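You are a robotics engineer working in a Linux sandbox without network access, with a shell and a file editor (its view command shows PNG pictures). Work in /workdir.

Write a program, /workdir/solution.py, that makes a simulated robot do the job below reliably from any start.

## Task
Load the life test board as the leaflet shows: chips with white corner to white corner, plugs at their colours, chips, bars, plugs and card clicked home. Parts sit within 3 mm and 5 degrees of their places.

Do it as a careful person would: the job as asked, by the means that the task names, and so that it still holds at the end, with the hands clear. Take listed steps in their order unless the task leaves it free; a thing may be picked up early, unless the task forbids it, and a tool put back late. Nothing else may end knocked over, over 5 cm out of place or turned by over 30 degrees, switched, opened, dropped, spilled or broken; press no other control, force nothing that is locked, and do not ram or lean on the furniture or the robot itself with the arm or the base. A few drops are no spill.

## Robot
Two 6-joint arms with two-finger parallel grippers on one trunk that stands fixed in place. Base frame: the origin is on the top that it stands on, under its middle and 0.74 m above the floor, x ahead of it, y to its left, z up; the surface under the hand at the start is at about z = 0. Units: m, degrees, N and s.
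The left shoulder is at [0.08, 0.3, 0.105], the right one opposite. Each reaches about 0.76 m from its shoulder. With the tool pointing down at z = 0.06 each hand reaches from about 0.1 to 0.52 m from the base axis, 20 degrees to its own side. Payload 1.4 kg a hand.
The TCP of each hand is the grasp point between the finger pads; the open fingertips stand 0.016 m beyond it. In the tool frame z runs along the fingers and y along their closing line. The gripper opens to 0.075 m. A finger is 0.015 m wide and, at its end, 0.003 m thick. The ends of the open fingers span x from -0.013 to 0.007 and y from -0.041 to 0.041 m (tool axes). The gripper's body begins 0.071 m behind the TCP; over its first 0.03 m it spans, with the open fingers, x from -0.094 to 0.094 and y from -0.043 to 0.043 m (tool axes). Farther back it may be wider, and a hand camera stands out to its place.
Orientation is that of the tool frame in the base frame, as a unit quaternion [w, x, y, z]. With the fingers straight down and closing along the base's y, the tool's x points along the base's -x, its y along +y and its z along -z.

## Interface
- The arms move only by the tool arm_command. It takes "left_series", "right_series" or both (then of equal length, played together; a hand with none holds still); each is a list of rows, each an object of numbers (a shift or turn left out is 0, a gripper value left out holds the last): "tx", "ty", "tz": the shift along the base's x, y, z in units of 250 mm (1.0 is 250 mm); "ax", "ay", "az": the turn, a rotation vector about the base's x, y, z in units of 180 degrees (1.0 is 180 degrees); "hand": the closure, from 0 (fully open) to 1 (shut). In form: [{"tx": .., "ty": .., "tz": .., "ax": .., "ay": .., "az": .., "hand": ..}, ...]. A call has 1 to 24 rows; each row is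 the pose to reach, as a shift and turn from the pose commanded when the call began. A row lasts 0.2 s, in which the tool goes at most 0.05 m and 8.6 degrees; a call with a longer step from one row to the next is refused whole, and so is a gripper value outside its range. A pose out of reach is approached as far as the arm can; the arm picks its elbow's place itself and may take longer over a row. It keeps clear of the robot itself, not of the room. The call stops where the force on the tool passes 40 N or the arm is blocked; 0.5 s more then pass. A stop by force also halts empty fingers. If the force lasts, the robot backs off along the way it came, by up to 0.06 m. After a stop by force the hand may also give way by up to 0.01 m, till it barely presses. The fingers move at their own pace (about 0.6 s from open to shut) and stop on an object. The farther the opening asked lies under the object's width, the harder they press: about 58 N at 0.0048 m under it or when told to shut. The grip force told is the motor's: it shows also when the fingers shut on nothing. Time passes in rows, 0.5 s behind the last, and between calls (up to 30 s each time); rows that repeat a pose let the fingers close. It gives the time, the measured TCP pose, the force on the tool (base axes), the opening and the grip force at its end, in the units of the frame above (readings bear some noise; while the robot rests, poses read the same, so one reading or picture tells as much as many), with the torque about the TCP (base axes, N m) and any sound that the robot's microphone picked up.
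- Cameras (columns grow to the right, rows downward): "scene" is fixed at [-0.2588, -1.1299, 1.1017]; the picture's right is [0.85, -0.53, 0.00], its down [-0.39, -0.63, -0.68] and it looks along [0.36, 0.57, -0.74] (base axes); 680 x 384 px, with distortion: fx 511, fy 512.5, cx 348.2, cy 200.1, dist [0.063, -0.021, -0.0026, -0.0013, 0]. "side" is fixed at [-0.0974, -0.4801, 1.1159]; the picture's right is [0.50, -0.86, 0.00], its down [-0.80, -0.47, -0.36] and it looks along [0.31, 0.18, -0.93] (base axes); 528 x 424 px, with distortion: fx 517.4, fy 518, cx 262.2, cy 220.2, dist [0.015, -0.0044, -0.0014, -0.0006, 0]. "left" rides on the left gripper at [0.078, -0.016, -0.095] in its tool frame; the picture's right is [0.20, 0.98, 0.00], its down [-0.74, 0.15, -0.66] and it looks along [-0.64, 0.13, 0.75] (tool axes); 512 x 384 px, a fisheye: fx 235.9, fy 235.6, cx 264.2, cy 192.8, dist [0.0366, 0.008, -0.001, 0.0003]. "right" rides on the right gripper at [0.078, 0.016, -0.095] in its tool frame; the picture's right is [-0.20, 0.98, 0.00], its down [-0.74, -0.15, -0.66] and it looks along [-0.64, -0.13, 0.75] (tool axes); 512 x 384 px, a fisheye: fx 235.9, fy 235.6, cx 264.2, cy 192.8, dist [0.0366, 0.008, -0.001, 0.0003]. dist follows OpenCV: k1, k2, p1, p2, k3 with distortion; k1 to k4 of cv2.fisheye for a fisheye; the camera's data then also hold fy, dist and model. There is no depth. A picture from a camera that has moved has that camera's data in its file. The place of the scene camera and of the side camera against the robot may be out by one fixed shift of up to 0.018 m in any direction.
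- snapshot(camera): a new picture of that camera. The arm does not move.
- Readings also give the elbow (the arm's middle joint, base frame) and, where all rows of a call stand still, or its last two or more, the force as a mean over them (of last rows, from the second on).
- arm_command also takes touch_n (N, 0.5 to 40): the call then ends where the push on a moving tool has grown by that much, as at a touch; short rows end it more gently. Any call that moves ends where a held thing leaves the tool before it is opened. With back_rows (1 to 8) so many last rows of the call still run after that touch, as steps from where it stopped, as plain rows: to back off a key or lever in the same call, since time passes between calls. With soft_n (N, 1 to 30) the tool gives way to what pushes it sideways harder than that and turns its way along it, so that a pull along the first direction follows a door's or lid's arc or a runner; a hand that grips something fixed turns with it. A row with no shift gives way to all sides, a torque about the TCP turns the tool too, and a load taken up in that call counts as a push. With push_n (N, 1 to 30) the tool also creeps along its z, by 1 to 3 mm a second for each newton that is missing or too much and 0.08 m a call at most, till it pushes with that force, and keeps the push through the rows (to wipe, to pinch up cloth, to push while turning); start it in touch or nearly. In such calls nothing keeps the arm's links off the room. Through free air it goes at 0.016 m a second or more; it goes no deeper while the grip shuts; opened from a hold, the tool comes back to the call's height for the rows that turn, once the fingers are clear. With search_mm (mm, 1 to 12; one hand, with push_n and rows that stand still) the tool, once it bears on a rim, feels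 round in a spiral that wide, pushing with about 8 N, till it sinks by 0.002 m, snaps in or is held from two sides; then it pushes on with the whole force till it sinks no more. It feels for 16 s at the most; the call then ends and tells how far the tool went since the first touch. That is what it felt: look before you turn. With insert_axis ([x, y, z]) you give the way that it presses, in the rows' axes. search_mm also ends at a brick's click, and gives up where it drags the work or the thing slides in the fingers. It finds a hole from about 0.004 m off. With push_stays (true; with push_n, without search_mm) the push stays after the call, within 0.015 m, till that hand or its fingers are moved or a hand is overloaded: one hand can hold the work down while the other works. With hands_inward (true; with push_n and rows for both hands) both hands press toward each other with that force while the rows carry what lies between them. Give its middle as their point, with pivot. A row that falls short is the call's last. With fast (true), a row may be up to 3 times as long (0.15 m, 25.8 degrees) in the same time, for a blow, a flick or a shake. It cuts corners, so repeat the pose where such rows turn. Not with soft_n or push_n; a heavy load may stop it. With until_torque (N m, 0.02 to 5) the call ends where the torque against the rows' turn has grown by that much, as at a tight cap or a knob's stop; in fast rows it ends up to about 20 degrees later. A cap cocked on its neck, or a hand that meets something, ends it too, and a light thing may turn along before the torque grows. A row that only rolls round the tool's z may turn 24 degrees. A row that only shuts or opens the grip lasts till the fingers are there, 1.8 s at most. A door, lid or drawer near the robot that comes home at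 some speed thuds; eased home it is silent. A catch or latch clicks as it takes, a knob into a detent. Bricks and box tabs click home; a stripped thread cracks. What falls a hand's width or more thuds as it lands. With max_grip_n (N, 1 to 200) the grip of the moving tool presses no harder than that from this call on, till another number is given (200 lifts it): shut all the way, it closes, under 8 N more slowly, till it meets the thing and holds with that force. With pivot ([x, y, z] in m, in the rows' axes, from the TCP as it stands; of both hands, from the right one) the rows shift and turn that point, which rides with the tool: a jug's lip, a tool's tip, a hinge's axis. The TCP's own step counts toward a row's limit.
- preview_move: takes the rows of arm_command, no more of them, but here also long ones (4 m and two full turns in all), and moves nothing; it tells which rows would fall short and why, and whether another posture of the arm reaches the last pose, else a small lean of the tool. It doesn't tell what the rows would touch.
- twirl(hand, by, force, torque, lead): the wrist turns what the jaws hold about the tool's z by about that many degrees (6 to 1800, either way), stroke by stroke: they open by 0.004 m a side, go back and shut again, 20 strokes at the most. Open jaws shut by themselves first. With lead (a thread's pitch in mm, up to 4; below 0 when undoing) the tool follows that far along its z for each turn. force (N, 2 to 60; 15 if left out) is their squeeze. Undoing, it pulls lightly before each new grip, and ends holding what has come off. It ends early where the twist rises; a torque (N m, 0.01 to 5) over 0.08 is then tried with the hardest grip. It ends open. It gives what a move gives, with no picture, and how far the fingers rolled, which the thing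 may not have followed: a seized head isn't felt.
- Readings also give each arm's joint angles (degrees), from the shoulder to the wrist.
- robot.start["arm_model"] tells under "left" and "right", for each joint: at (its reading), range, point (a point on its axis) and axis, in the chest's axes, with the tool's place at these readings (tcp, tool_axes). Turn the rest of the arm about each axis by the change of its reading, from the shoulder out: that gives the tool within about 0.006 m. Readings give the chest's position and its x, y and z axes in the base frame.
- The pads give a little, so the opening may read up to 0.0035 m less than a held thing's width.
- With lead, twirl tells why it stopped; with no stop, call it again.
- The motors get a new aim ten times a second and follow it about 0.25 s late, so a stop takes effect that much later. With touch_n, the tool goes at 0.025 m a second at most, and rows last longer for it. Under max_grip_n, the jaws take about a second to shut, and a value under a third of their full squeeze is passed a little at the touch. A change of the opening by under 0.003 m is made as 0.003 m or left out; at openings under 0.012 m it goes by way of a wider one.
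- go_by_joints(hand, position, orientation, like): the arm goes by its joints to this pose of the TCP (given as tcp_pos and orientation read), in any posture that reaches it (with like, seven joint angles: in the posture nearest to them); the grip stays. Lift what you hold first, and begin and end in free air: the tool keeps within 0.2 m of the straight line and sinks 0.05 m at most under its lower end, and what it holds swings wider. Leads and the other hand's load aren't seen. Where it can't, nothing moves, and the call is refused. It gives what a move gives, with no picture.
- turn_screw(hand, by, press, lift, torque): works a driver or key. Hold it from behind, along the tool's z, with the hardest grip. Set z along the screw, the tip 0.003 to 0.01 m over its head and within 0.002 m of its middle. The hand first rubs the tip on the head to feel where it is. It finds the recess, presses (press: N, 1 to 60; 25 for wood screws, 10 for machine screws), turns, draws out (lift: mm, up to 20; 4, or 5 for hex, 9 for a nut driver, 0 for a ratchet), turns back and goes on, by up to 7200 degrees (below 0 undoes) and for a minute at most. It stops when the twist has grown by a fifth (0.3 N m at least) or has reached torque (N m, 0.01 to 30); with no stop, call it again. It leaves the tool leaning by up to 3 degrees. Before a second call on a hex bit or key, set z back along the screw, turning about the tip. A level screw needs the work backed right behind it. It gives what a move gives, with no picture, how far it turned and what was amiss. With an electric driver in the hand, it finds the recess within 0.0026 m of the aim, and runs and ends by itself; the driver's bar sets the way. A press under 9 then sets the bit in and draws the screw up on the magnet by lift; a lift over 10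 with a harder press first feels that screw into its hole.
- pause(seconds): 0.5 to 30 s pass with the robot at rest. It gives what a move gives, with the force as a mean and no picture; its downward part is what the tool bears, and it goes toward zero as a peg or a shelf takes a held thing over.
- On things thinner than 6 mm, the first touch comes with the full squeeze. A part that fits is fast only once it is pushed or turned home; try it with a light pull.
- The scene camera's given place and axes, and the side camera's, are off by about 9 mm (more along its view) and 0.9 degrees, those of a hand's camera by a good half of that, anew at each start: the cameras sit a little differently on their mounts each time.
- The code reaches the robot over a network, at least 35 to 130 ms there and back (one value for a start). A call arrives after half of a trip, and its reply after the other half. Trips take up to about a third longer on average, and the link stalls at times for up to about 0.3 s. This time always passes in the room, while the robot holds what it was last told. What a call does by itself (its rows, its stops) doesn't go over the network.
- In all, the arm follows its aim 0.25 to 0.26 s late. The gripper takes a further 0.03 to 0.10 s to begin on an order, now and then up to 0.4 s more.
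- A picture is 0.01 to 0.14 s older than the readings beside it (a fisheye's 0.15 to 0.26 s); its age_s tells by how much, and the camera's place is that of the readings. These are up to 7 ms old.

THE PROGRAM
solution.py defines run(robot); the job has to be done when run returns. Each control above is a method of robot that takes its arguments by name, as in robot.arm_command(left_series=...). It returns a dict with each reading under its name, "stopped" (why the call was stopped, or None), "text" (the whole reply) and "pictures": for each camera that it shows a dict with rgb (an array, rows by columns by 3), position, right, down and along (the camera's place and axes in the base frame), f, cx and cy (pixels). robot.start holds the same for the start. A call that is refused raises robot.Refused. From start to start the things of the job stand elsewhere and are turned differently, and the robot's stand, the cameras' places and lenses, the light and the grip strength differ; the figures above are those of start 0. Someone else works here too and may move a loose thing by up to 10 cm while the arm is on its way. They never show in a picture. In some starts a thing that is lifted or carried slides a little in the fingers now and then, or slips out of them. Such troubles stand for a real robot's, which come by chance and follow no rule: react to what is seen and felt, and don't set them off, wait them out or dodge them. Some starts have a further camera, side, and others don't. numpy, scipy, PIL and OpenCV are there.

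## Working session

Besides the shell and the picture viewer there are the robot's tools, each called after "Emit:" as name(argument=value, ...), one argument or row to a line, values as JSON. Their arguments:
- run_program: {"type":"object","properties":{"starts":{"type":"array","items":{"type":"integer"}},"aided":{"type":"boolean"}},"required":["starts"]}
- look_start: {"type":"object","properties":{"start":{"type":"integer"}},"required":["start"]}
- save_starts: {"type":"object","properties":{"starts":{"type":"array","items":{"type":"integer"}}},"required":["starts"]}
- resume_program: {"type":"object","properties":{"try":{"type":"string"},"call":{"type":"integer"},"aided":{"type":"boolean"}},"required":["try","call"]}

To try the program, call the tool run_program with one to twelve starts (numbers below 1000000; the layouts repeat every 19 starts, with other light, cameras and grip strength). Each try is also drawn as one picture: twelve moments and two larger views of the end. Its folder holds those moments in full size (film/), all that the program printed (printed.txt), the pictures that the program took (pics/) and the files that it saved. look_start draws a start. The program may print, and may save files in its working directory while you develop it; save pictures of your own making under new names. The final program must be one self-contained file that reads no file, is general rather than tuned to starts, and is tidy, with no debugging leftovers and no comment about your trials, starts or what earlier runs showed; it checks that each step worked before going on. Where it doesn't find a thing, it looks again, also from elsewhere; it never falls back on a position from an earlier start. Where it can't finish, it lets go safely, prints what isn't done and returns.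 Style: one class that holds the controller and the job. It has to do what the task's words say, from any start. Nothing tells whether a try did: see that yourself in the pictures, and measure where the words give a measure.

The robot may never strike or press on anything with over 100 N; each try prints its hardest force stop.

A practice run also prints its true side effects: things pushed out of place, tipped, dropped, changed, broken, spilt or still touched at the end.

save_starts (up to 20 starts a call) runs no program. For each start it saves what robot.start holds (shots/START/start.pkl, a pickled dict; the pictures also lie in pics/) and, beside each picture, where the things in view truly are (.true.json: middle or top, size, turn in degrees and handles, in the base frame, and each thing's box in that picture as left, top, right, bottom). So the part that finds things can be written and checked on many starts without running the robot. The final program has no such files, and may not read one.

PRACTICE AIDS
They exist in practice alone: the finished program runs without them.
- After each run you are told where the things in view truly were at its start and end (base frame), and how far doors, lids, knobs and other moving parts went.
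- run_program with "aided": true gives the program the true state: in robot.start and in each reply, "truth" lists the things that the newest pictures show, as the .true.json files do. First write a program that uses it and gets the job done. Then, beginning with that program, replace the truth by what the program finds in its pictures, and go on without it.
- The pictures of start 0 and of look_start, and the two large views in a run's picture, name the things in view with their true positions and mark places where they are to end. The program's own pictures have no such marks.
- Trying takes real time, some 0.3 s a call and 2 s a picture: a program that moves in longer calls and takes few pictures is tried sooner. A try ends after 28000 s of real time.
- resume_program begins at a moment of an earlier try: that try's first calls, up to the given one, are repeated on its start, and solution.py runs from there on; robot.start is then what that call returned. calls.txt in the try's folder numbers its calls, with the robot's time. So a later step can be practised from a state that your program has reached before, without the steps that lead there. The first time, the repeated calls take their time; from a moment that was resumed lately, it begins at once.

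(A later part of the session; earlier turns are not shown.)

```bash
cd /workdir && cat src/n_see.py src/o_plan.py src/z_run.py
```

```text
    # ------------------------------------------------------------ seeing

    def find_mount(self, arm, picture):
        """Finds where a hand's camera sits from the fingers in its picture."""
        given = inverse(self.read_tool(arm)) @ camera_place(picture)
        fingers = fit(make_view(picture, camera_place(picture)), hand_shape(round(self.opening(arm))), inverse(given),
                      spread(5, 0.5), reaches=(20, 15, 10, 8, 6, 4, 3, 3, 2, 2, 1.5))
        arm.mount = inverse(fingers.place) if fingers.matched > 0.5 else given

    def view_of(self, picture, arm=None):
        """A picture made ready, with the fingers masked."""
        view = make_view(picture, self.tool(arm) @ arm.mount if arm else camera_place(picture))
        view.arm, view.motors = arm, arm and self.motors(arm)
        view.blockers = [(hand_shape(round(self.opening(arm))), inverse(arm.mount))] if arm else []
        view.open = view.usable * ~outline_mask(view, view.blockers, 2)
        return view

    @staticmethod
    def load_in(view):
        """The part in the fingers, as a scene in the camera's frame."""
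        part = view.arm and view.arm.held
        return [(part.kind.shape, inverse(part.grip @ view.arm.mount))] if part else []

    def look(self, arm):
        self.reading = self.robot.pause(seconds=0.5)
        return self.view_of(self.robot.snapshot(camera=arm.side)["pictures"][arm.side], arm)

    def loaded(self, board):
        """The parts that sit on the board, as a scene."""
        return [(part.kind.shape, board @ part.seat) for part in self.parts if part.seat is not None]

    def sight_board(self, view, rough=False):
        """Fits the board in a hand's picture and keeps that for the calibration. Gives its pose as seen, or None."""
        place = find_large([view], "board", places_round(self.board, 0.04, 8))[0] if rough else self.board
        place, reaches = inverse(view.place) @ place, (10, 8, 6, 4, 3, 2, 2, 1.5)
        found = fit(view, BOARD, place, spread(10, 2), self.loaded(place) + self.load_in(view), reaches)
        if found.count < 60 or found.matched < 0.55:
            return None
        doubt = 4 * np.linalg.inv(found.information + np.diag(spread(100, 30) ** -2)) + np.diag(spread(0.8, 0.2) ** 2)
        self.sightings.append(Record(arm=view.arm, motors=view.motors, place=view.arm.mount @ found.place,
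                                     weight=np.linalg.cholesky(np.linalg.inv(doubt)).T))
        x, y = combinations(np.linspace(-10, 10, 5), (-2, 0, 2))
        pixels = project(view, apply(found.place @ shift(np.array(STATIONS) * MM), np.c_[x, y + LABEL_Y, 0 * x + PCB] * MM))
        if not self.loaded(place) + self.load_in(view):
            self.labels += [sample(open_share(view, [kind.paint]), pixels).mean(1) for kind in PLUGS]
        return view.place @ found.place

    def calibrate(self, views=()):
        """Fits the board's place and the arms' errors to the sightings of the board, and corrects views by them."""
        start, groups = self.board, []
        for arm in self.arms:
            own = [s for s in self.sightings if s.arm is arm]
            own = own[:10] + own[10:][-30:]
            groups.append([np.array([getattr(s, key) for s in own]) for key in ("motors", "place", "weight")])

        def misfits(values):
            self.board, errors = start @ shift(*values[:2] * MM) @ turn("z", values[2]), [values[:3] / 30]
            for arm, terms, (motors, places, weights) in zip(self.arms, values[3:].reshape(2, -1), groups):
                arm.terms = terms
                at_first = (true_tool(arm, arm.first) - tool_at(arm.side, arm.first))[:3, 3]
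                errors += [(terms - USUAL_TERMS) / TERM_SPREADS, at_first / (3 * MM)]
                if len(motors):
                    gaps = to_twist(inverse(true_tool(arm, motors) @ places) @ self.board)
                    errors.append((weights @ gaps[..., None]).ravel())
            return np.concatenate(errors)

        guess = np.concatenate([np.zeros(3)] + [arm.terms for arm in self.arms])
        misfits(least_squares(misfits, guess, loss="soft_l1", f_scale=2, max_nfev=25).x)
        for part in self.parts:
            if part.seat is not None:
                part.place = self.board @ part.seat
        for view in views:
            if view.arm:
                view.place = true_tool(view.arm, view.motors) @ view.arm.mount

    def things_in(self, view, kind=None):
        """The board, the leaflet and the parts, but for the loose ones of a kind, as a scene in the camera's frame."""
        things = [(BOARD, self.board), (LEAFLET, self.leaflet)]
        things += [(part.kind.shape, part.place) for part in self.others(kind)]
        return [(body, inverse(view.place) @ place) for body, place in things if place is not None] + self.load_in(view)

    def loose(self, kind):
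        return [part for part in self.parts if part.kind is kind and part.seat is None]

    def others(self, kind):
        return [part for part in self.parts if part.kind is not kind or part.seat is not None]

    def leads(self, view, kind):
        """Patches that may be loose parts of a kind, each with a rank and the ways that a part may rest there.

        Once one has fallen, it may lie on top of other things, or with its telltale paint down.
        """
        known, lit = self.things_in(view, kind), view.bright | (kind.paint != "white")
        rests = kind.rests + kind.falls * (kind.name in self.fallen)
        leads = [(0, blob, rests) for blob in blobs(view, kind, [kind.paint], lit) if is_bare(blob, known)]
        if kind.name in self.fallen and view.arm:
            paints = {solid.paint for solid in kind.shape.solids} - {"hidden", "any", "dark"}
            leads += [(1, blob, kind.falls) for blob in blobs(view, kind, paints, ~outline_mask(view, known, 3))]
            for blob in blobs(view, kind, [kind.paint], lit & ~outline_mask(view, known, 3, (kind.paint, "any", "paper"))):
                leads.append((2, blob, slants(kind, 0 if is_bare(blob, known) else PCB * MM)))
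        return [(rank + blob.distance, blob, rests) for rank, blob, rests in leads if not rank or blob.distance < 0.36]

    def take_stock(self, views, kind):
        """Looks for the loose parts of a kind, at the likeliest and nearest patches first."""
        parts = [part for part in self.loose(kind) if not any(in_plain_sight(view, part) for view in views)]
        wanted, leads = len(self.free_seats(kind)), [lead for view in views for lead in self.leads(view, kind)]
        for _, blob, rests in sorted(leads, key=lambda lead: lead[0]):
            sure = [(kind.shape, inverse(blob.view.place) @ part.place) for part in parts if part.score > SURE]
            found = len(sure) < wanted and is_bare(blob, sure) and find_part(kind, blob, rests)
            if found and found.score > DOUBTFUL:
                score = found.score - max(0, blob.distance - 0.3) / 3
                parts.append(Record(kind=kind, place=found.place, score=score, seat=None))
        kept = []
        for part in sorted(parts, key=lambda part: -part.score):
            if all(np.hypot(*(apply(other.place, kind.skin) - middle_of(part)).T[:2]).min() > 0.012 for other in kept):
                kept.append(part)
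        self.parts = self.others(kind) + kept[:wanted]

    def map_ground(self, view, strays=False):
        """Marks the cells that a hand's picture shows as bare table, as a dark holder or, for now, as a stray part."""
        low, high = np.sort(np.array(cells(view.place[:3, 3] + np.array([[-0.42], [0.42]]))).T, axis=0)
        window = np.s_[low[0]:high[0], low[1]:high[1]]
        points = cell_points()[window] + np.float32([0, 0, 9 * MM]) * np.float32([0, 1])[:, None, None, None]
        steep = unit(points - np.float32(view.place[:3, 3]))[..., 2] < -0.55
        pixels = project(view, apply(np.float32(inverse(view.place)), points))
        unknown = ~outline_mask(view, self.things_in(view), 3)
        self.ground[self.ground == STRAY] = UNSEEN
        for mark, paints in ((STRAY, {kind.paint for kind in KINDS if strays}), (HOLDER, ["dark"])):
            taken = (steep & (sample(open_share(view, paints) * unknown, pixels) > 0.5)).all(0)
            self.ground[window][cv2.morphologyEx(np.uint8(taken), cv2.MORPH_OPEN, np.ones((5, 5))) > 0] = mark
        self.ground[window][(steep & (sample(open_share(view, ["table"]), pixels) > 0.6)).any(0)] = FREE

    def fixed_views(self):
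        names = [name for name in self.robot.start["pictures"] if name not in SHOULDERS]
        return [self.view_of(self.robot.snapshot(camera=name)["pictures"][name]) for name in names]

    def find_leaflet(self, views):
        places = table_places()
        facing = unit(apply(inverse(places), self.board[:3, 3]))[:, 1] < -0.6
        place, score = find_large(views, "leaflet", places[facing])
        self.leaflet = place if score > 0.1 else self.leaflet

    def first_look(self):
        """Finds the board and the leaflet roughly, and draws both hands back to where they can swing freely."""
        pictures = dict(self.robot.start["pictures"])
        for arm in self.arms:
            self.find_mount(arm, pictures[arm.side])
        views = [self.view_of(pictures.pop(arm.side), arm) for arm in self.arms] + [*map(self.view_of, pictures.values())]
        self.board = find_large(views, "board", table_places())[0]
        self.find_leaflet(views)
        for arm in self.arms:
            self.reset_aim(arm)
            arm.parking = lookout(arm, arm.aim[0], 0.19)
            self.send(arm, [arm.parking])

    def first_clear(self, arm, postures):
        """The first of some postures that keeps well clear of all things, or None."""
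        maps, tools = self.maps(arm, parked=False), true_tool(arm, postures)
        room = np.minimum(body_room(arm, postures, tools, maps.far, maps.far), clearance(tools, finger_skin(75), maps.far))
        return next(iter(postures[room > 0]), None)

    def tour(self, arm, stops):
        """Pictures from a row of stops, of which each is a choice of postures."""
        views = []
        self.set_fingers(arm, 75)
        for postures in stops:
            motors = self.first_clear(arm, postures)
            if motors is not None:
                with suppress(Trouble):
                    self.travel(arm, motors)
                    views.append(self.look(arm))
        return views

    def sweep(self, arm, radius, spot):
        """Pictures of a spot, or else of the board, with the wrist turned this way and that; then all round an arm's foot."""
        x, y, _ = (self.board[:3, 3] if spot is None else spot) - SHOULDERS[arm.side]
        reach = np.clip(np.hypot(x, y) - 0.1, 0.19, 0.35) if spot is None else np.clip(np.hypot(x, y) + 0.03, 0.19, 0.48)
        radii = reach - np.array([0, 0.05, 0.1])
        stops = [lookout(arm, np.arctan2(y, x) / DEG, radii) + (0, 0, 0, 0, lean, roll) for lean, roll in STUDY_TURNS]
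        swings = np.arange(-100, 130, 32) * np.sign(SHOULDERS[arm.side][1])
        views = self.tour(arm, stops + [lookout(arm, swing, np.linspace(radius, 0.16, 3)) for swing in swings])
        parking = self.first_clear(arm, lookout(arm, self.motors(arm)[0], np.array([0.35, 0.31, 0.26])))
        arm.parking = self.motors(arm) if parking is None else parking
        return views

    def survey(self, radius=0.19, spot=None):
        """Looks all round, calibrates the arms by the board, lists the loose parts and finds where to park."""
        views = [view for arm in self.arms for view in self.sweep(arm, radius, spot)]
        known = list(self.sightings)
        if not known:
            self.board = find_large(views, "board", table_places())[0]
        for rough in (True, False):
            self.sightings = list(known)
            for view in views:
                self.sight_board(view, rough)
            self.calibrate(views)
        distant = self.fixed_views()
        self.find_leaflet(views + distant)
        for kind in sorted(KINDS, key=lambda kind: -np.ptp(kind.skin, axis=0).prod()):
            self.take_stock(views + distant, kind)
        for view in views:
            self.map_ground(view)
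        self.work_area += [*apply(self.board, BOARD.corners), *(middle_of(part) for part in self.parts if part.score > 0.5)]

    # ------------------------------------------------------------ planning

    def lumps(self, moving=None):
        """The solids of everything on the table but the arms and a part that is about to be moved."""
        groups = [(MAST, np.eye(4)), (BOARD.solids, self.board), (LEAFLET_STEPS, self.leaflet)]
        groups += [(part.kind.shape.solids, part.place) for part in self.parts if part is not moving]
        return [apply(place, solid.corners) for solids, place in groups if place is not None for solid in solids]

    def maps(self, arm, moving=None, parked=True):
        """What stands in an arm's way, with the other arm parked or where it is."""
        other = self.arms[arm is self.arms[0]]
        idle = arm_lumps(other, other.parking if parked else self.motors(other))
        return height_maps(self.ground, self.lumps(moving) + idle)

    def free_places(self, part, rests, count):
        """Poses for a part at some spots on bare table, well inside the area that the job's things stand on."""
        heights = height_maps(self.ground, self.lumps(part)).tight
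        bare = paint_cells(np.zeros(MAP_SIZE, np.uint8), np.array(self.work_area), 1) & (self.ground == FREE) & (heights == 0)
        room = cv2.distanceTransform(bare, cv2.DIST_L2, 5) * CELL
        x, y = combinations(np.arange(0.05, 0.55, 0.035), np.arange(-0.7, 0.7, 0.035))
        spots = np.c_[x, y][room[cells(np.c_[x, y])] > np.abs(part.kind.skin[:, :2]).max() + 0.022]
        spots = spots[np.argsort(np.linalg.norm(spots - self.board[:2, 3], axis=1))[:count]]
        yaws = turn("z", np.arange(0, 360, 30))
        return (shift(*spots.T)[:, None, None] @ yaws[:, None] @ np.reshape(rests, (-1, 4, 4))).reshape(-1, 4, 4)

    def free_seats(self, kind):
        taken = [part.seat[:3, 3] for part in self.parts if part.kind is kind and part.seat is not None]
        seats = kind.seats
        if is_plug(kind):
            seats = [seats[linear_sum_assignment(-self.labels)[1][[plug.name for plug in PLUGS].index(kind.name)]]]
        return [seat for seat in seats if all(np.linalg.norm(seat[:3, 3] - other) > 0.01 for other in taken)]

    def prices(self, maps, tools, openings, **terms):
        """For each arm, the costs of poses of the tool. After setbacks they are shaken, so that other ways get tried."""
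        costs = np.array([work_costs(arm, tools, openings, its_maps, 0.3 if arm.held else 1, **terms)
                          for arm, its_maps in zip(self.arms, maps)])
        return costs + self.setbacks * self.chance.random(costs.shape)

    def table_prices(self, maps, places, tools, widths):
        """As `prices`, for each grip on a part at each of many places on the table."""
        return np.concatenate([self.prices(maps, some[:, None] @ tools, widths + PICK_GAP, roomy=True)
                               for some in np.split(places, range(100, len(places), 100))], 1)

    def ends(self, part, maps, tools, widths):
        """Where a part's way may end, and the price of each grip there: in a seat or, if it has fallen, tipped upright."""
        kind = part.kind
        if len(kind.leans) and not is_upright(part):
            rests = self.free_places(part, np.eye(4), 40)
            ends = [Record(place=rest @ lean, rest=rest, seat=None) for rest in rests for lean in kind.leans]
            return ends, self.table_prices(maps, (rests[:, None] @ kind.leans).reshape(-1, 4, 4), tools, widths)
        seats = (np.array(self.free_seats(kind))[:, None] @ kind.twins).reshape(-1, 4, 4)
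        goals = self.board @ shift(z=kind.entry) @ seats[:, None] @ tools
        prices = self.prices(maps, goals, widths + RELEASE_GAP, lift=max(0.035, kind.mouth + 0.018))
        return [Record(place=self.board @ seat, seat=seat) for seat in seats], 2 * prices

    def plan_shove(self, part):
        """The arm, the first pose of its shut fingers and the stroke that shove a part towards open table, or None."""
        middle, points, tips = middle_of(part), apply(part.place, part.kind.skin), press_poses()
        beside, without = ([self.maps(arm, moving) for arm in self.arms] for moving in (None, part))
        choices = [(np.inf, None)]
        for heading in turn("z", np.arange(0, 360, 20))[:, :3, 0]:
            way = pose(position=np.outer((0.015, 0.03, SHOVE), heading)) @ part.place
            if clearance(way, (part.kind.skin + part.kind.shape.middle) / 2, without[0].tight).min() > -3 * MM:
                behind = ((middle - points) @ heading).max() + 0.01
                starts, stroke = shift(*middle - behind * heading) @ tips, shift(*(0.01 + SHOVE) * heading)
                costs = self.prices(beside, starts, 4) + self.prices(without, stroke @ starts, 4)
                costs += self.prices(without, between(np.eye(4), stroke, 0.5) @ starts, 4)
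                costs += sum(10 * (clearance(way, part.kind.skin, heights)[-1] < -3 * MM)
                             for heights in (without[0].wide, without[0].far, without[0].remote))
                side, index = np.unravel_index(costs.argmin(), costs.shape)
                choices.append((costs.min(), Record(arm=self.arms[side], start=starts[index], stroke=stroke)))
        return min(choices, key=lambda choice: choice[0])[1]

    def plan(self, part):
        """The next move of a loose or held part: the arm, the grip, and a seat or a place on the table. None if there is none."""
        kind, maps = part.kind, [self.maps(arm, part) for arm in self.arms]
        tools, widths, held = kind.grips, kind.widths, [arm.held is part for arm in self.arms]
        if any(held):
            tools, widths = np.r_[tools, [part.grip]], np.r_[widths, part.width]
            picks = np.full((2, 1, len(tools)), np.inf)
            picks[held, 0, -1] = 0
        else:
            starts, openings, extras = pick_poses(part)
            variants = self.prices(maps, starts, openings) + extras
            picks = variants.min(1, keepdims=True)
        goals, final = self.ends(part, maps, tools, widths)
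        final[..., -1] += 50 * (any(held) and part.failures > 1)
        onward = final
        if (picks + final).min(initial=np.inf) > REGRIP_PRICE:
            spots = self.free_places(part, stopovers(part), 70)
            goals += [Record(place=spot, rest=spot, seat=None) for spot in spots]
            holds = self.table_prices(maps, spots, tools, widths)
            detours = REGRIP_PRICE + 2 * np.linalg.norm(spots[:, :3, 3] - (part.place + self.board)[:3, 3] / 2, axis=1)
            for _ in range(4):
                ways = (holds + onward.min(1, keepdims=True, initial=np.inf))[..., :len(kind.grips)] + kind.prices
                onward = np.concatenate([final, holds + (ways.min((0, 2)) + detours)[:, None]], 1)
        total = picks + onward
        if np.isinf(total).all():
            return None
        side, goal, grip = np.unravel_index(total.argmin(), total.shape)
        move = Record(price=total.min(), arm=self.arms[side], grip=tools[grip], width=widths[grip], **vars(goals[goal]))
        if not any(held):
            variant = variants[side, :, grip].argmin()
            move.start, move.opening = inverse(part.place) @ starts[variant, grip], openings[variant, grip]
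        return move

def run(robot):
    BoardLoader(robot).do_job()
```

```bash
cd /workdir && cat src/m_control.py src/e_search.py
```

```text
# ---------------------------------------------------------------- the controller and the job

REGRIP_PRICE = 4
SHOVE = 0.045                                               # how far a part is shoved that no grip reaches
STUDY_TURNS = ((25, 50), (0, 30), (-25, -50), (0, -30))     # of the last two joints


class Trouble(Exception):
    """A step did not work as it should."""


class BoardLoader:
    def __init__(self, robot):
        self.robot, self.reading = robot, robot.start
        self.arms = [Record(side=side, terms=USUAL_TERMS.copy(), mount=None, aim=None, bias=np.zeros(6), held=None,
                            parking=None, friction=JOINT_FRICTION, barred=[])
                     for side in SHOULDERS]
        for arm in self.arms:
            arm.first = self.motors(arm)
        self.board = self.leaflet = self.last_arm = self.work = None
        self.sightings, self.parts, self.labels = [], [], np.zeros((3, 3))
        self.setbacks, self.fallen, self.lost_at = 0, set(), None
        self.chance = np.random.default_rng(0)
        self.ground, self.work_area = np.zeros(MAP_SIZE, np.int8), list(SHOULDERS.values())

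    # ------------------------------------------------------------ readings and commands

    def read_tool(self, arm):
        w, x, y, z = self.reading[arm.side + "_orientation"]
        return pose(Rotation.from_quat([x, y, z, w]).as_matrix(), self.reading[arm.side + "_tcp_pos"])

    def motors(self, arm):
        """The joint readings, sharpened by the finer reading of the tool's position."""
        tool = self.read_tool(arm)
        angles = np.delete(self.reading[arm.side + "_joint angles"], 2)
        if arm.side == "left":
            angles = angles * (-1, 1, 1, 1, -1, -1) + (0, 0, 0, 0, 180, 0)
        angles = (2 * angles + angles_for(arm.side, tool)[0]) / 3
        slope = jacobian(arm.side, angles)[:3]
        gap = tool[:3, 3] - tool_at(arm.side, angles)[:3, 3]
        return angles + slope.T @ np.linalg.solve(slope @ slope.T + np.eye(3) * (3 * MM) ** 2, gap)

    def tool(self, arm):
        return true_tool(arm, self.motors(arm))

    def opening(self, arm):
        return self.reading[arm.side + "_width"] / MM

    @staticmethod
    def series(arm, aims, opening):
        """The rows that take the motors' aim through the given joint angles."""
        start, tools = tool_at(arm.side, arm.aim), tool_at(arm.side, np.array(aims))
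        moves = np.c_[(tools[:, :3, 3] - start[:3, 3]) / 0.25,
                      Rotation.from_matrix(tools[:, :3, :3] @ start[:3, :3].T).as_rotvec() / np.pi]
        grip = {} if opening is None else {"hand": float(np.clip(1 - opening / 75, 0, 1))}
        return {arm.side + "_series": [dict(zip(("tx", "ty", "tz", "ax", "ay", "az"), move), **grip) for move in moves.tolist()]}

    def send(self, arm, aims, opening=None, stride=0.035, retreat=True):
        """Runs the motors' aim through the given joint angles, at most `stride` in a row.

        Where the robot holds the arm off its body, the arm can `retreat` a little along its way.
        """
        steps = [arm.aim]
        for before, after in zip([arm.aim, *aims], aims):
            fine = tool_at(arm.side, np.linspace(before, after, 9))
            lengths, turns = apart(fine[:-1], fine[1:])
            count = int(8 * max(lengths.max() / stride, turns.max() / 7.5)) + 1
            steps += list(np.linspace(before, after, count + 1)[1:])
        for first in range(1, len(steps), 24):
            batch = steps[first:first + 24]
            self.reading, arm.aim = self.robot.arm_command(**self.series(arm, batch, opening)), batch[-1]
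            sounds = re.findall("snap|click|pop", self.reading.get("heard", ""))
            if sounds and self.work:
                self.work.fast = sounds[-1] != "pop"
            short = re.search(r"out of reach\D*(\d+)(.*body; short by ([\d.]+))?", self.reading["text"])
            if short and short[2] and retreat:
                way = np.array(steps[first + int(short[1]) - 1::-1][:4])
                length = apart(*tool_at(arm.side, way[:2]))[0]
                arm.aim = way[0] + (way[1] - way[0]) * min(1, float(short[3]) / max(length, MM))
                arm.barred.append(way[0] - arm.bias)
                self.send(arm, way[1:], retreat=False)
            if short or self.reading["stopped"]:
                self.reset_aim(arm)
                raise Trouble("a pose is out of reach" if short else "the move was stopped")

    def reset_aim(self, arm):
        """Makes the commanded pose known, where the arm stands."""
        arm.aim = self.motors(arm) + arm.bias
        tool = tool_at(arm.side, arm.aim)
        x, y, z, w = Rotation.from_matrix(tool[:3, :3]).as_quat().tolist()
        with suppress(self.robot.Refused):
            self.reading = self.robot.go_by_joints(hand=arm.side, position=tool[:3, 3].tolist(), orientation=[w, x, y, z])

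    def set_fingers(self, arm, opening):
        self.send(arm, [arm.aim], opening)

    # ------------------------------------------------------------ moving

    def glide(self, arm, goal, step=0.008, free=True):
        """Goes straight to a pose of the tool, allowing for the joints' friction and sag. In `free` air it learns both."""
        here, before = self.tool(arm), self.motors(arm)
        distance, angle = apart(here, goal)
        count = int(max(distance / step, angle / 3)) + 1
        motors = motors_for(arm, between(here, goal, np.arange(1, count + 1) / count))[0]
        ways = np.clip((motors - before) / 0.12, -1, 1)
        self.send(arm, motors + arm.bias + (arm.friction + LOAD_FRICTION * abs(shoulder_load(before))) * ways)
        if free:
            miss = np.clip(motors[-1] - self.motors(arm), -0.6, 0.6)
            arm.bias = arm.bias + 0.25 * miss
            arm.friction = np.clip(arm.friction + 0.06 * miss * ways[-1], 0.05, 0.9)

    def lower(self, arm, goal, *heights):
        """Comes down over a pose in stages, of which each one makes up for the miss of the last."""
        for height in heights:
            self.glide(arm, shift(z=height * MM) @ goal)

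    def settle(self, arm, goal):
        """Goes down past a pose till the hand is held up, and takes the weight off again."""
        for depth in (3, 6, 9, 12):
            aim = shift(z=-depth * MM) @ goal
            self.glide(arm, aim, 0.003, free=False)
            if (self.tool(arm) - aim)[2, 3] > 3.5 * MM:
                break
        self.glide(arm, self.tool(arm), free=False)

    @staticmethod
    def over(arm, tool, height, opening):
        """A pose raised by a height, or by as much of it as the arm allows."""
        tools = shift(z=height * np.array([1, 0.8, 0.6, 0.4, 0.2])) @ tool
        motors, spare = motors_for(arm, tools)
        return tools[np.argmax((spare > 0.5) & (self_room(arm, motors, finger_skin(round(opening))) > 0))]

    def rise(self, arm, height=0.035):
        self.glide(arm, self.over(arm, self.tool(arm), height, self.opening(arm)), free=False)

    def travel(self, arm, goal):
        """Goes round whatever stands in the way to a posture."""
        reach = finger_skin(round(self.opening(arm)))
        if arm.held:
            reach = np.r_[reach, apply(inverse(arm.held.grip), arm.held.kind.skin)]
        path = route(arm, self.motors(arm), goal, reach, self.maps(arm, arm.held, parked=False))
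        if path is None:
            raise Trouble("no clear way")
        self.send(arm, path + arm.bias)

    def park(self, arm):
        if np.abs(self.motors(arm) - arm.parking).max() > 5:
            self.travel(arm, arm.parking)

    def go_to(self, arm, tool, height, opening=None):
        """Parks the other arm and travels to a height over a pose of the tool, with the fingers no wider than need be."""
        self.park(self.arms[arm is self.arms[0]])
        opening = self.opening(arm) if opening is None else opening
        if opening < self.opening(arm) - 3:
            self.set_fingers(arm, opening)
        self.travel(arm, motors_for(arm, self.over(arm, tool, height, opening))[0])
        if opening > self.opening(arm) + 1 and not arm.held:
            self.set_fingers(arm, opening)

    def push(self, arm, tool, point, force):
        self.send(arm, [bearing_down(arm, tool, point, force)[0] + arm.bias], stride=0.004)

# ---------------------------------------------------------------- finding things

SURE, DOUBTFUL = 0.6, 0.42          # scores of a part's fit
NEIGHBOURS = np.array([[0, 0], [2, 0], [-2, 0], [0, 2], [0, -2]])


def outline_mask(view, scene, margin, paints=PAINT_CODES):
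    """The pixels that the solids of some paints cover. `scene` lists (shape, pose in the camera's frame)."""
    mask = np.zeros(view.usable.shape, np.uint8)
    for body, place in scene:
        for solid in body.solids:
            if solid.paint in paints:
                pixels = np.clip(project(view, apply(place, solid.rim)), -2000, 2000)
                cv2.fillConvexPoly(mask, cv2.convexHull(pixels.round().astype(np.int32)), 1)
    return cv2.dilate(mask, np.ones((2 * margin + 1,) * 2, np.uint8)) > 0


def ground_points(view, pixels, height):
    """Where the rays through pixels meet a level."""
    rays = rays_of(view, pixels) @ view.place[:3, :3].T
    return view.place[:3, 3] + rays * (height - view.place[2, 3]) / np.minimum(rays[..., 2:], -1e-3)


def paint_evidence(view, spots, places, alone=0.0):
    """For poses in the camera's frame: up to 1 if the picture shows the paints there, below 0 if it doesn't.

    `alone` is the weight of having only the table, a dark holder or the bare board round it.
    """
    if len(spots.paints) < 5 or len(spots.outside) < 5:
        return np.zeros(places.shape[:-2])

    def mean_share(paint, pixels):
        return sample(view.shares[paint], pixels) * sample(view.open, pixels)

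    counts, score = np.bincount(spots.paints), 0
    for paint in np.flatnonzero(counts):
        pixels = project(view, apply(places, spots.points[spots.paints == paint]))
        evidence = mean_share(paint, pixels) - 0.5 * mean_share(PAINT_CODES["table"], pixels)
        evidence = np.maximum(evidence, np.where(spots.shaded[spots.paints == paint], 0.3, -1))
        score = score + evidence.mean(-1) * np.sqrt(counts[paint]) / np.sqrt(counts).sum()
    pixels = project(view, apply(places, spots.outside))
    score = score - mean_share(counts.argmax(), pixels).mean(-1)
    if alone:
        plain = np.max([sample(view.shares[PAINT_CODES[name]], pixels) for name in ("table", "dark", "green")], axis=0)
        score = score - alone * (1 - plain).mean(-1)
    return score


def table_places():
    x, y, yaw = combinations(np.arange(-0.15, 0.8, 0.04), np.arange(-0.8, 0.8, 0.04), np.arange(0, 360, 15))
    return shift(x, y) @ turn("z", yaw)


def places_round(places, distance, degrees):
    x, y, yaw = combinations(*[np.linspace(-1, 1, 5)] * 3)
    return (places[..., None, :, :] @ shift(distance * x, distance * y) @ turn("z", degrees * yaw)).reshape(-1, 4, 4)


@lru_cache(maxsize=None)
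def face_spots(name, count):
    """Spots on the face of the board or the leaflet."""
    body, slope = {"board": (BOARD, 0), "leaflet": (LEAFLET, 54.5)}[name]
    lens = Record(focal=np.ones(2) * 500, centre=np.zeros(2), dist=np.zeros(5), fisheye=False, place=DOWN)
    return surface_spots(lens, body, inverse(shift(*body.middle) @ turn("x", slope + 180) @ shift(z=-2)), limit=count)


def find_large(views, name, places):
    """The place near one of those given where pictures show the board or the leaflet, and how clearly."""
    for count, keep, step in ((40, 20, 1), (150, 6, 0.3), (400, 1, 0)):
        scores = sum(paint_evidence(view, face_spots(name, count), np.float32(inverse(view.place) @ places))
                     for view in views)
        places = places_round(places[np.argsort(-scores)[:keep]], 0.025 * step, 8 * step)
    return places[0], scores.max()


def blobs(view, kind, paints, where):
    """The patches of some of a kind's paints that have about their size, among the pixels `where` to look."""
    mask = cv2.morphologyEx(np.uint8((open_share(view, paints) > 0.5) & where), cv2.MORPH_CLOSE, None)
    count, _, stats, middles = cv2.connectedComponentsWithStats(mask)
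    painted = np.vstack([solid.corners for solid in kind.shape.solids if solid.paint in paints])
    sizes, middle = np.sort(np.ptp(painted, axis=0)), (painted.min(0) + painted.max(0)) / 2
    for index in range(1, count):
        spot = ground_points(view, middles[index], apply(kind.rests[0], middle)[2])
        distance = np.linalg.norm(spot - view.place[:3, 3])
        area = stats[index, cv2.CC_STAT_AREA] * (distance / view.focal[0]) ** 2
        if stats[index, cv2.CC_STAT_AREA] > 12 and 0.2 < area / sizes[1:].prod() < 2.5:
            yield Record(view=view, pixel=middles[index], middle=middle, spot=spot, distance=distance)


def is_bare(blob, scene):
    """Whether a patch lies beside all the things of a scene, or well in front of them."""
    return cast(scene, rays_of(blob.view, blob.pixel + NEIGHBOURS)).depth.min() > blob.distance + 0.015


def find_part(kind, blob, rests):
    """The best pose of a resting part on a patch of its paint, in the base frame, and how well it fits."""
    x, y = (0.004 + blob.distance * 0.005) * np.array(combinations(*[np.linspace(-1, 1, 5)] * 2))
    view, back, fits = blob.view, inverse(blob.view.place), []
    for rest in rests:
        guesses = []
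        for yaw in range(0, 180 if abs(rest[2, 2]) > 0.9 and len(kind.twins) > 1 else 360, 18):
            middle = apply(turn("z", yaw) @ rest, blob.middle)
            places = shift(x, y) @ shift(*ground_points(view, blob.pixel, middle[2]) - middle) @ turn("z", yaw) @ rest
            spots = surface_spots(view, kind.shape, back @ places[len(x) // 2], view.blockers, 150)
            scores = paint_evidence(view, spots, back @ places, 0.5)
            guesses.append((scores.max(), places[scores.argmax()]))
        guesses.sort(key=lambda guess: -guess[0])
        for score, place in guesses[:4]:
            if score > max(0.2, guesses[0][0] - 0.12):
                fits.append(fit_resting(view, kind, rest, place))
                fits[-1].score -= 0.06 * (rest is not rests[0])
    return max(fits, key=lambda found: found.score, default=None)


def fit_part(view, kind, place, sigma, others=(), alone=0.0, **terms):
    """As `fit`, with a score for how well both the edges and the paints agree."""
    found = fit(view, kind.shape, place, sigma, others, **terms)
    spots = surface_spots(view, kind.shape, found.place, view.blockers, 600)
    found.evidence = float(paint_evidence(view, spots, found.place, alone))
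    found.score = (found.evidence + found.matched) / 2
    return found


def fit_resting(view, kind, rest, place, reaches=(5, 4, 3, 2, 2, 1.5)):
    """Refines the pose of a loose part. One that rests on a level top keeps its height and stays level."""
    level, upright = is_level(rest), np.abs(place[2, :3]) > 0.7
    sigma = spread(np.where(upright, 1.5, 8), np.where(upright, 12, 1)) if level else spread(6, 12)
    found = fit_part(view, kind, inverse(view.place) @ place, sigma, alone=0.5 * level, reaches=reaches)
    found.seen = view.place @ found.place
    found.place = levelled(kind, rest, found.seen) if level else found.seen
    found.score -= 0.08 * (not level)
    return found


def refit(view, part, place):
    """The best fit of a resting part near where it is thought to be, for a camera that may be higher or lower than told."""
    kind, back, middle = part.kind, inverse(view.place), shift(*apply(place, part.kind.shape.middle))
    heights = np.array([0, -4, 4, -8, 8])[:, None]
    places = shift(z=heights * MM) @ places_round(middle, 0.008, 10) @ inverse(middle) @ place
    scores = paint_evidence(view, surface_spots(view, kind.shape, back @ place, view.blockers, 300), back @ places)
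    best = np.unravel_index((scores - 0.008 * np.abs(heights)).argmax(), scores.shape)
    return fit_resting(view, kind, part.place, places[best], (7, 5, 4, 3, 2, 2, 1.5))


def in_plain_sight(view, part):
    """Whether a picture from near by has a clear view of where a part is thought to be."""
    points = apply(inverse(view.place) @ part.place, part.kind.skin)
    return np.linalg.norm(points[0]) < 0.3 and sample(view.open, project(view, points)).mean() > 0.6
```

```bash
cd /workdir && cat src/a_geom.py src/b_solid.py src/c_models.py
```

```text
"""Loads the life test board: chips, heat sinks, clamp bars, load plugs and the pattern card.

Every part and the board have a shape model whose edges are fitted to the hand cameras' pictures. A part is
picked, regripped on the table if need be, lined up with its seat in the picture, felt in and pressed home.
Poses are 4 x 4 matrices in metres, angles are degrees, and shapes are given in millimetres.
"""
import re
from contextlib import suppress
from functools import lru_cache
from types import SimpleNamespace as Record

import cv2
import numpy as np
from scipy.optimize import least_squares, linear_sum_assignment
from scipy.sparse.csgraph import dijkstra
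from scipy.spatial import ConvexHull
from scipy.spatial.transform import Rotation

MM = 0.001
DEG = np.pi / 180


# ---------------------------------------------------------------- poses, singly or in stacks

def pose(rotation=np.eye(3), position=(0, 0, 0)):
    m = np.zeros(np.broadcast_shapes(np.shape(rotation)[:-2], np.shape(position)[:-1]) + (4, 4))
    m[..., :3, :3], m[..., :3, 3], m[..., 3, 3] = rotation, position, 1
    return m


def shift(x=0.0, y=0.0, z=0.0):
    return pose(position=np.stack(np.broadcast_arrays(x, y, z), -1))


def turn(axis, degrees):
    i, j = {"x": (1, 2), "y": (2, 0), "z": (0, 1)}[axis]
    angle = np.asarray(degrees) * DEG
    m = np.tile(np.eye(4), angle.shape + (1, 1))
    m[..., i, i] = m[..., j, j] = np.cos(angle)
    m[..., j, i], m[..., i, j] = np.sin(angle), -np.sin(angle)
    return m


def inverse(m):
    back = np.swapaxes(m[..., :3, :3], -1, -2)
    return pose(back, -(back @ m[..., :3, 3:])[..., 0])


def apply(m, points):
    """Points moved by a pose, or by each pose of a stack."""
    moved = np.asarray(points) @ np.swapaxes(m[..., :3, :3], -1, -2)
    return moved + (m[..., None, :3, 3] if np.ndim(points) > 1 else m[..., :3, 3])


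def unit(v):
    return v / (np.linalg.norm(v, axis=-1, keepdims=True) + 1e-12)


def from_twist(twist):
    """A pose from a shift and a rotation vector."""
    twist = np.array(twist, float)
    return pose(Rotation.from_rotvec(twist[..., 3:]).as_matrix(), twist[..., :3])


def to_twist(m):
    return np.concatenate([m[..., :3, 3], Rotation.from_matrix(m[..., :3, :3]).as_rotvec()], -1)


def between(first, second, shares):
    """Poses on the straight way from the first to the second."""
    return first @ from_twist(np.multiply.outer(shares, to_twist(inverse(first) @ second)))


def apart(first, second):
    """The distance and the angle between two poses."""
    twist = to_twist(inverse(first) @ second)
    return np.linalg.norm(twist[..., :3], axis=-1), np.linalg.norm(twist[..., 3:], axis=-1) / DEG


def spread(millimetres, degrees):
    """Standard deviations of a twist."""
    return np.r_[np.broadcast_to(millimetres, 3) * MM, np.broadcast_to(degrees, 3) * DEG]


def combinations(*ranges):
    """One array for each range, which together run through all their combinations."""
    return [values.ravel() for values in np.meshgrid(*ranges, indexing="ij")]


# ---------------------------------------------------------------- shapes made of convex solids

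def loft(first, second, paint):
    """The solid between two outlines with as many corners each."""
    first, second = np.array(first) * MM, np.array(second) * MM
    corners = np.r_[first, second]
    edges = list(zip(second, np.roll(second, -1, 0)))
    if np.abs(second - first).max() > 0.2 * MM:
        edges += list(zip(first, np.roll(first, -1, 0))) + list(zip(first, second))
    rim = np.vstack([np.linspace(a, b, 5) for a, b in edges])
    return Record(planes=np.unique(ConvexHull(corners).equations.round(8), axis=0), paint=paint, corners=corners,
                  edges=edges, rim=rim)


def prism(outline, bottom, top, paint):
    return loft(*([(x, y, z) for x, y in outline] for z in (bottom, top)), paint)


def box(x, y, width, depth, bottom, top, paint):
    outline = np.array([[-1, -1], [1, -1], [1, 1], [-1, 1]]) * (width / 2, depth / 2) + (x, y)
    return prism(outline, bottom, top, paint)


def disc(x, y, diameter, bottom, top, paint, sides=8):
    angles = (np.arange(sides) + 0.5) * 2 * np.pi / sides
    radius = diameter / (1 + np.cos(np.pi / sides))
    return prism(np.c_[x + radius * np.cos(angles), y + radius * np.sin(angles)], bottom, top, paint)


def corner_mark(x, y, size, height):
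    return prism([[x, y], [x + size, y], [x, y + size]], height, height + 0.05, "white")


def walls(x, y, outer, inner, bottom, top, paint):
    """Four walls round a pocket."""
    thick = (np.array(outer) - inner) / 2
    away = (np.array(outer) + inner) / 4
    return [solid for s in (-1, 1) for solid in (
        box(x + s * away[0], y, thick[0], inner[1], bottom, top, paint),
        box(x, y + s * away[1], outer[0], thick[1], bottom, top, paint))]


def shape(solids, spacing):
    """Solids joined for ray casting, with points every `spacing` millimetres along their edges."""
    points, tangents, owners = [np.zeros((0, 3))], [np.zeros((0, 3))], []
    for index, solid in enumerate(solids):
        for a, b in solid.edges if solid.paint != "hidden" else ():
            count = max(1, int(np.linalg.norm(b - a) / MM / spacing + 0.37))
            points.append(a + np.outer((np.arange(count) + 0.5) / count, b - a))
            tangents.append(np.tile(unit(b - a), (count, 1)))
            owners += [index] * count
    centres = np.array([(s.corners.min(0) + s.corners.max(0)) / 2 for s in solids])
    corners = np.vstack([s.corners for s in solids])
    return Record(solids=solids, points=np.vstack(points), tangents=np.vstack(tangents), owners=np.array(owners),
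                  centres=centres, corners=corners, middle=(corners.min(0) + corners.max(0)) / 2,
                  radii=np.array([np.linalg.norm(s.corners - c, axis=1).max() for s, c in zip(solids, centres)]))


def skin(solids, spacing):
    """Points about `spacing` millimetres apart over the faces of solids."""
    points = []
    for solid in solids:
        for a, b, c in solid.corners[ConvexHull(solid.corners).simplices]:
            count = int(max(np.linalg.norm(e) for e in (a - b, b - c, c - a)) / MM / spacing * 2) + 1
            u, v = (k / count for k in combinations(range(count + 1), range(count + 1)))
            points.append((a + np.outer(u, b - a) + np.outer(v, c - a))[u + v < 1.001])
    corners = np.vstack([solid.corners for solid in solids])
    points = np.vstack(points)
    first = np.unique(np.round(points / MM / spacing), axis=0, return_index=True)[1]
    return np.r_[np.unique(corners, axis=0), points[first]]


def cast(scene, rays):
    """What rays from the camera meet first. `scene` lists (shape, pose in the camera's frame)."""
    count = len(rays)
    hit = Record(depth=np.full(count, np.inf), item=np.full(count, -1), solid=np.full(count, -1),
                 paint=np.full(count, -1), normal=np.zeros((count, 3)))
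    for item, (body, place) in enumerate(scene):
        origin, local = -place[:3, 3] @ place[:3, :3], rays @ place[:3, :3]
        towards = body.centres - origin
        near = (towards ** 2).sum(1) - np.maximum(local @ towards.T, 0) ** 2 < body.radii ** 2
        for index in np.flatnonzero(near.any(0)):
            solid, chosen = body.solids[index], np.flatnonzero(near[:, index])
            slope = local[chosen] @ solid.planes[:, :3].T
            slope[np.abs(slope) < 1e-12] = 1e-12
            reach = -(solid.planes[:, :3] @ origin + solid.planes[:, 3]) / slope
            entering = np.where(slope < 0, reach, -np.inf)
            depth = entering.max(1)
            met = (depth > 0) & (depth < np.where(slope > 0, reach, np.inf).min(1)) & (depth < hit.depth[chosen])
            chosen = chosen[met]
            hit.depth[chosen], hit.item[chosen], hit.solid[chosen] = depth[met], item, index
            hit.paint[chosen] = PAINT_CODES[solid.paint]
            hit.normal[chosen] = solid.planes[entering[met].argmax(1), :3] @ place[:3, :3].T
    return hit


# ---------------------------------------------------------------- what the things look like

GAMMA = 2.0
# Each paint's tones (see `tone`) lie near a line from its lit to its shaded look. The last triple is the line's width.
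PAINTS = {
    "table": [(0.05, 0, 0), (-0.5, 0, 0.02), (0.1, 0.022, 0.04)],
    "green": [(-0.25, -0.28, -0.15), (-0.85, -0.6, 0.15), (-1.7, -0.5, 0.3), (0.15, 0.09, 0.08)],
    "metal": [(0.06, -0.12, -0.28), (-0.8, -0.03, -0.04), (0.1, 0.022, 0.035)],
    "brown": [(-0.5, 0.2, 0.09), (-1.55, 0.15, 0.4), (0.1, 0.055, 0.07)],
    "blue": [(-0.38, -0.58, -0.82), (-1.3, -0.6, -0.62), (0.15, 0.13, 0.11)],
    "dark": [(-0.92, -0.08, -0.18), (-1.9, -0.1, 0.13), (0.12, 0.05, 0.07)],
    "white": [(0.42, -0.085, -0.21), (-0.5, -0.033, -0.1), (0.09, 0.018, 0.035)],
    "red": [(-0.47, 0.9, -0.11), (-1.35, 0.8, 0.22), (0.12, 0.1, 0.07)],
    "yellow": [(-0.08, 0.1, 0.85), (-0.95, 0.17, 1.2), (0.12, 0.035, 0.18)],
    "orange": [(-0.22, 0.51, 0.5), (-1.15, 0.58, 0.9), (0.1, 0.055, 0.13)],
    "purple": [(-0.33, 0.07, -0.31), (-1.2, 0.05, -0.15), (0.1, 0.035, 0.06)],
    "paper": [(0.1, -0.07, -0.17), (-0.3, -0.05, -0.12), (0.1, 0.022, 0.04)],
}
PAINT_CODES = {name: code for code, name in enumerate(["hidden", "any", *PAINTS], -2)}

PCB = 17.6                      # the circuit board's face over the table
STATIONS = (-80, 0, 80)         # along the board
SOCKET_Y, PLUG_Y, LABEL_Y, SLOT_X, POST_Y, POST_TOP = 16, -51, -66, 134, 35, PCB + 55


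def board_shape():
    solids = [box(0, 0, 318, 158, 0, PCB - 1.8, "metal"), box(0, 0, 308, 148, PCB - 1.8, PCB, "green")]
    for x in STATIONS:
        solids += walls(x, SOCKET_Y, (51.6, 51.6), (35.2, 35.2), PCB, PCB + 9, "brown")
        solids += walls(x, PLUG_Y, (27.6, 15.8), (21.2, 9.2), PCB, PCB + 8, "dark")
        solids += [box(x, SOCKET_Y, 35.2, 35.2, PCB, PCB + 4.5, "brown"),
                   corner_mark(x - 25.8, SOCKET_Y - 25.8, 9.7, PCB + 9), corner_mark(x - 34, SOCKET_Y - 34, 15, PCB),
                   box(x, LABEL_Y, 30, 8, PCB, PCB + 0.05, "any")]
        solids += [disc(x, SOCKET_Y + y, 5.5, PCB, POST_TOP, "hidden") for y in (-POST_Y, POST_Y)]
    return shape(solids + walls(SLOT_X, SOCKET_Y, (13.6, 79.6), (3.2, 61.2), PCB, PCB + 10, "blue"), 3)


def finger_solids(sign, opening):
    """One finger in the tool's frame. Each section: z, back edge, gap, thickness at the front and at the back."""
    sections = [(16, -5.2, 0, 3, 3), (-11.2, -28.5, 0.6, 7.6, 4), (-49.3, -63, 3.4, 23.4, 8), (-60, -90, 3.4, 23.4, 8)]
    rings = [[(x, sign * (opening / 2 + y), z) for x, y in ((7.1, gap), (7.1, front), (edge, back), (edge, gap))]
             for z, edge, gap, front, back in sections]
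    return [loft(upper, lower, paint) for lower, upper, paint in zip(rings, rings[1:], ("dark", "dark", "hidden"))]


@lru_cache(maxsize=None)
def hand_shape(opening):
    """The gripper as its own camera sees it, at an opening in millimetres."""
    return shape(finger_solids(1, opening) + finger_solids(-1, opening) + [box(-42, 0, 100, 130, -130, -60, "hidden")], 2)


def grips(frame, width, depths, slides=(0,), tilt=56, flush=False):
    """Poses of the tool that close along a frame's y, with the fingertips one of `depths` beyond its origin.

    If `flush`, the lower corner of leaning fingertips goes no deeper than that.
    """
    back, pitch, depth, slide = combinations((0, 180), [p for p in np.arange(-16, 17) * 6.9 if abs(p) < tilt], depths, slides)
    lift = flush * 5.5 * np.abs(np.sin(pitch * DEG))
    tools = frame @ shift(slide * MM, 0, lift * MM) @ turn("z", back) @ turn("y", 180 - pitch) @ shift(-MM, 0, (depth - 16) * MM)
    return tools, np.full(len(tools), width), 0.15 * (max(depths) - depth) + np.abs(slide) ** 0.5 / 6 + lift / 2


def across(height, roll=0):
    """The frame for grips across a part's x, from above or, with a roll, from a side or from below."""
    return shift(z=height * MM) @ turn("y", roll) @ turn("z", 90)


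def tipped(corners, axis, degrees, lift):
    """The pose of a part that is tipped up about an edge of its foot and lifted."""
    edge = corners[apply(turn(axis, degrees), corners)[:, 2].argmin()]
    return shift(*edge[:2], lift * MM) @ turn(axis, degrees) @ shift(*-edge)


def part_kind(name, paint, solids, rests, seats, ways_to_grip, mouth, falls, leans=(), dip=5, entry=0, catch=0,
              looks=1.0, posts=False):
    """A kind of part: the paint it is known by, the ways it rests, its seats on the board and the ways to grip it.

    Its guides, a pocket or `posts`, take it `mouth` over its seat. It is tried there by aiming `dip` lower, and the
    fingers let it go down but for `entry`. A part that clicks stands `catch` over its seat till it is pressed.
    A part with rounded edges `looks` a little smaller than it is.
    After a slip it may lie in one of the `falls`. Let go at one of the `leans`, it tips back onto its foot.
    """
    tools, widths, prices = (np.concatenate(values) for values in zip(*ways_to_grip))
    shown = shape([loft(*np.split(solid.corners / MM * looks, 2), solid.paint) for solid in solids], 1.5)
    leans = [tipped(shown.corners, axis, sign * degrees, lift) for axis, degrees, lift in leans for sign in (-1, 1)]
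    return Record(name=name, paint=paint, shape=shown, skin=np.float32(skin(solids, 8)), rests=rests, falls=falls,
                  leans=np.array(leans), seats=[shift(x * MM, y * MM, (PCB + z) * MM) for x, y, z in seats],
                  mouth=mouth * MM, dip=dip * MM, entry=entry * MM, twins=turn("z", [0] if name == "chip" else [0, 180]),
                  catch=catch * MM, posts=posts, grips=tools, widths=widths, prices=prices)


def resting(lift, axis="x", degrees=0, middle=0):
    """A part's pose on a flat top: turned about a point `middle` over its foot, which comes to lie at `lift`."""
    return shift(z=lift * MM) @ turn(axis, degrees) @ shift(z=-middle * MM)


def post_holes(diameter, height):
    return [disc(0, y, diameter, height, height + 0.05, "any", 12) for y in (-POST_Y, POST_Y)]


def plug_kind(colour):
    return part_kind(colour + " plug", colour, [box(0, 0, 20, 8, 0, 8, "dark"), box(0, 0, 26, 14, 8, 28, colour)],
                     [resting(7, "x", 90, 18), resting(0), resting(4)], [(x, PLUG_Y, 0) for x in STATIONS],
                     [grips(across(21), 26, (0.5, 4, 8), tilt=112), grips(shift(z=21 * MM), 14, (0.5, 4, 8), tilt=63),
                      *(grips(shift(z=14 * MM) @ turn("x", side), 28, (4,)) for side in (-90, 90)),
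                      grips(across(17, 180), 26, (0, -4))],
                     mouth=8, falls=[resting(13, "y", 90, 18), resting(28, "x", 180)], dip=8, catch=5.3, looks=0.98)


BOARD = board_shape()
LEAFLET = shape([loft(*([(x, y + dy, z) for x, dy in ((-210, 0), (210, 0), (210, 3), (-210, 3))]
                        for y, z in ((-96, 0), (93, 265))), "paper")], 6)
CHIP = part_kind("chip", "yellow", [box(0, 0, 34, 34, 0, 4.5, "hidden"), box(0, 0, 40, 40, 4.5, 8, "purple"),
                                    box(0, 0, 24, 24, 8, 9, "yellow"), corner_mark(-20, -20, 10.3, 8),
                                    box(0, 0, 32, 32, -0.05, 0, "purple")],
                 [resting(12), resting(0)], [(x, SOCKET_Y, 5.5) for x in STATIONS],
                 [grips(frame, 40, (0.8,), tilt=36, flush=True) for frame in across(6) @ turn("z", [0, 90])]
                 + [grips(frame, 40, (1.3,), (-10, 10), flush=True) for frame in across(6, 180) @ turn("z", [0, 90])],
                 mouth=3.5, falls=[resting(9, "x", 180)], leans=[("x", 77, 14), ("y", 77, 14)], entry=2.7, catch=0.7, looks=0.992)
SINK = part_kind("heat sink", "blue", [box(0, 0, 44, 86, 0, 5, "blue"), *post_holes(6.8, 5),
                                       *(box(x, 0, 2, 52, 5, 26, "blue") for x in range(-21, 22, 6))],
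                 [resting(0)], [(x, SOCKET_Y, 14.5) for x in STATIONS],
                 [grips(across(16), 44, (8, -3), (0, -11, 11, -20, 20)), grips(across(10, 180), 44, (3,)),
                  *(grips(across(13, side), 26, (-8,)) for side in (-90, 90))],
                 mouth=40.5, falls=[resting(26, "x", 180), resting(22, "y", 90, 13)], leans=[("x", 70, 3), ("y", 50, 2)],
                 posts=True)
BAR = part_kind("clamp bar", "orange", [box(0, 0, 16, 86, 0, 11, "orange"), *post_holes(6.6, 11)],
                [resting(0)], [(x, SOCKET_Y, 40) for x in STATIONS],
                [grips(across(7), 16, (4, 1.5), (0, -14, 14, -26, 26)),
                 *(grips(across(5.5, side), 11, (1,), (0, -20, 20)) for side in (-90, 90))],
                mouth=15, falls=[resting(8, "y", 90, 5.5)], leans=[("y", 38, 8)], catch=1, posts=True)
PLUGS = [plug_kind(colour) for colour in ("white", "yellow", "red")]
CARD = part_kind("pattern card", "white", [box(0, 0, 2, 60, 0, 43, "green"), box(0, 0, 12, 44, 44, 56, "white"),
                                           box(0, 0, 9, 38, 19, 34.5, "dark")],
                 [resting(4)], [(SLOT_X, SOCKET_Y, 0)], [grips(shift(z=50 * MM), 44, (2,), (0, -3, 3), flush=True)],
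                 mouth=10, falls=[resting(5, "y", 86.6, 28)], dip=8, catch=6)
KINDS = [CHIP, SINK, BAR, *PLUGS, CARD]


def is_plug(kind):
    return kind.name.endswith("plug")


def is_upright(part):
    return part.place[2, 2] > 0.7


def middle_of(part):
    return apply(part.place, part.kind.shape.middle)


def foot_height(kind, offset):
    """How high a part's foot stands over its seat: its middle, or its highest corner if it leans."""
    corners = kind.shape.corners
    return max(offset[2, 3], apply(offset, corners[corners[:, 2] == 0])[:, 2].max() - 0.7 * MM)


def is_level(place):
    return np.abs(place[2, :3]).max() > 0.998


def slants(kind, level):
    """Poses of a part that lies any way up over a level, as it may where it has fallen onto other things."""
    turns = turn("x", np.arccos(np.linspace(1, -1, 80)) / DEG) @ turn("z", 137.5 * np.arange(80))
    return shift(z=level - apply(turns, kind.shape.corners)[..., 2].min(1)) @ turns


def stopovers(part):
    """The ways to lay a part on the table for a new grip: much as it lies now, upright, or half way to that."""
    kind, upright = part.kind, [np.eye(4)] * (part.kind is not CARD)
    lying = list(kind.rests[0] @ kind.twins) * is_plug(kind)
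    rests = upright + lying + [fall @ twin for fall in kind.falls for twin in kind.twins]
    nearest = max(rests, key=lambda rest: rest[2, :3] @ part.place[2, :3])
    return upright + [nearest] * (not is_upright(part)) + lying * bool(nearest[2, 2] < -0.9)


def levelled(kind, resting_place, seen):
    """A resting pose, slid and turned on its level to where a part is seen."""
    change = seen @ inverse(resting_place)
    middle, goal = apply(resting_place, kind.shape.middle), apply(seen, kind.shape.middle)
    return shift(*goal[:2]) @ turn("z", np.arctan2(change[1, 0], change[0, 0]) / DEG) @ shift(*-middle[:2]) @ resting_place
```

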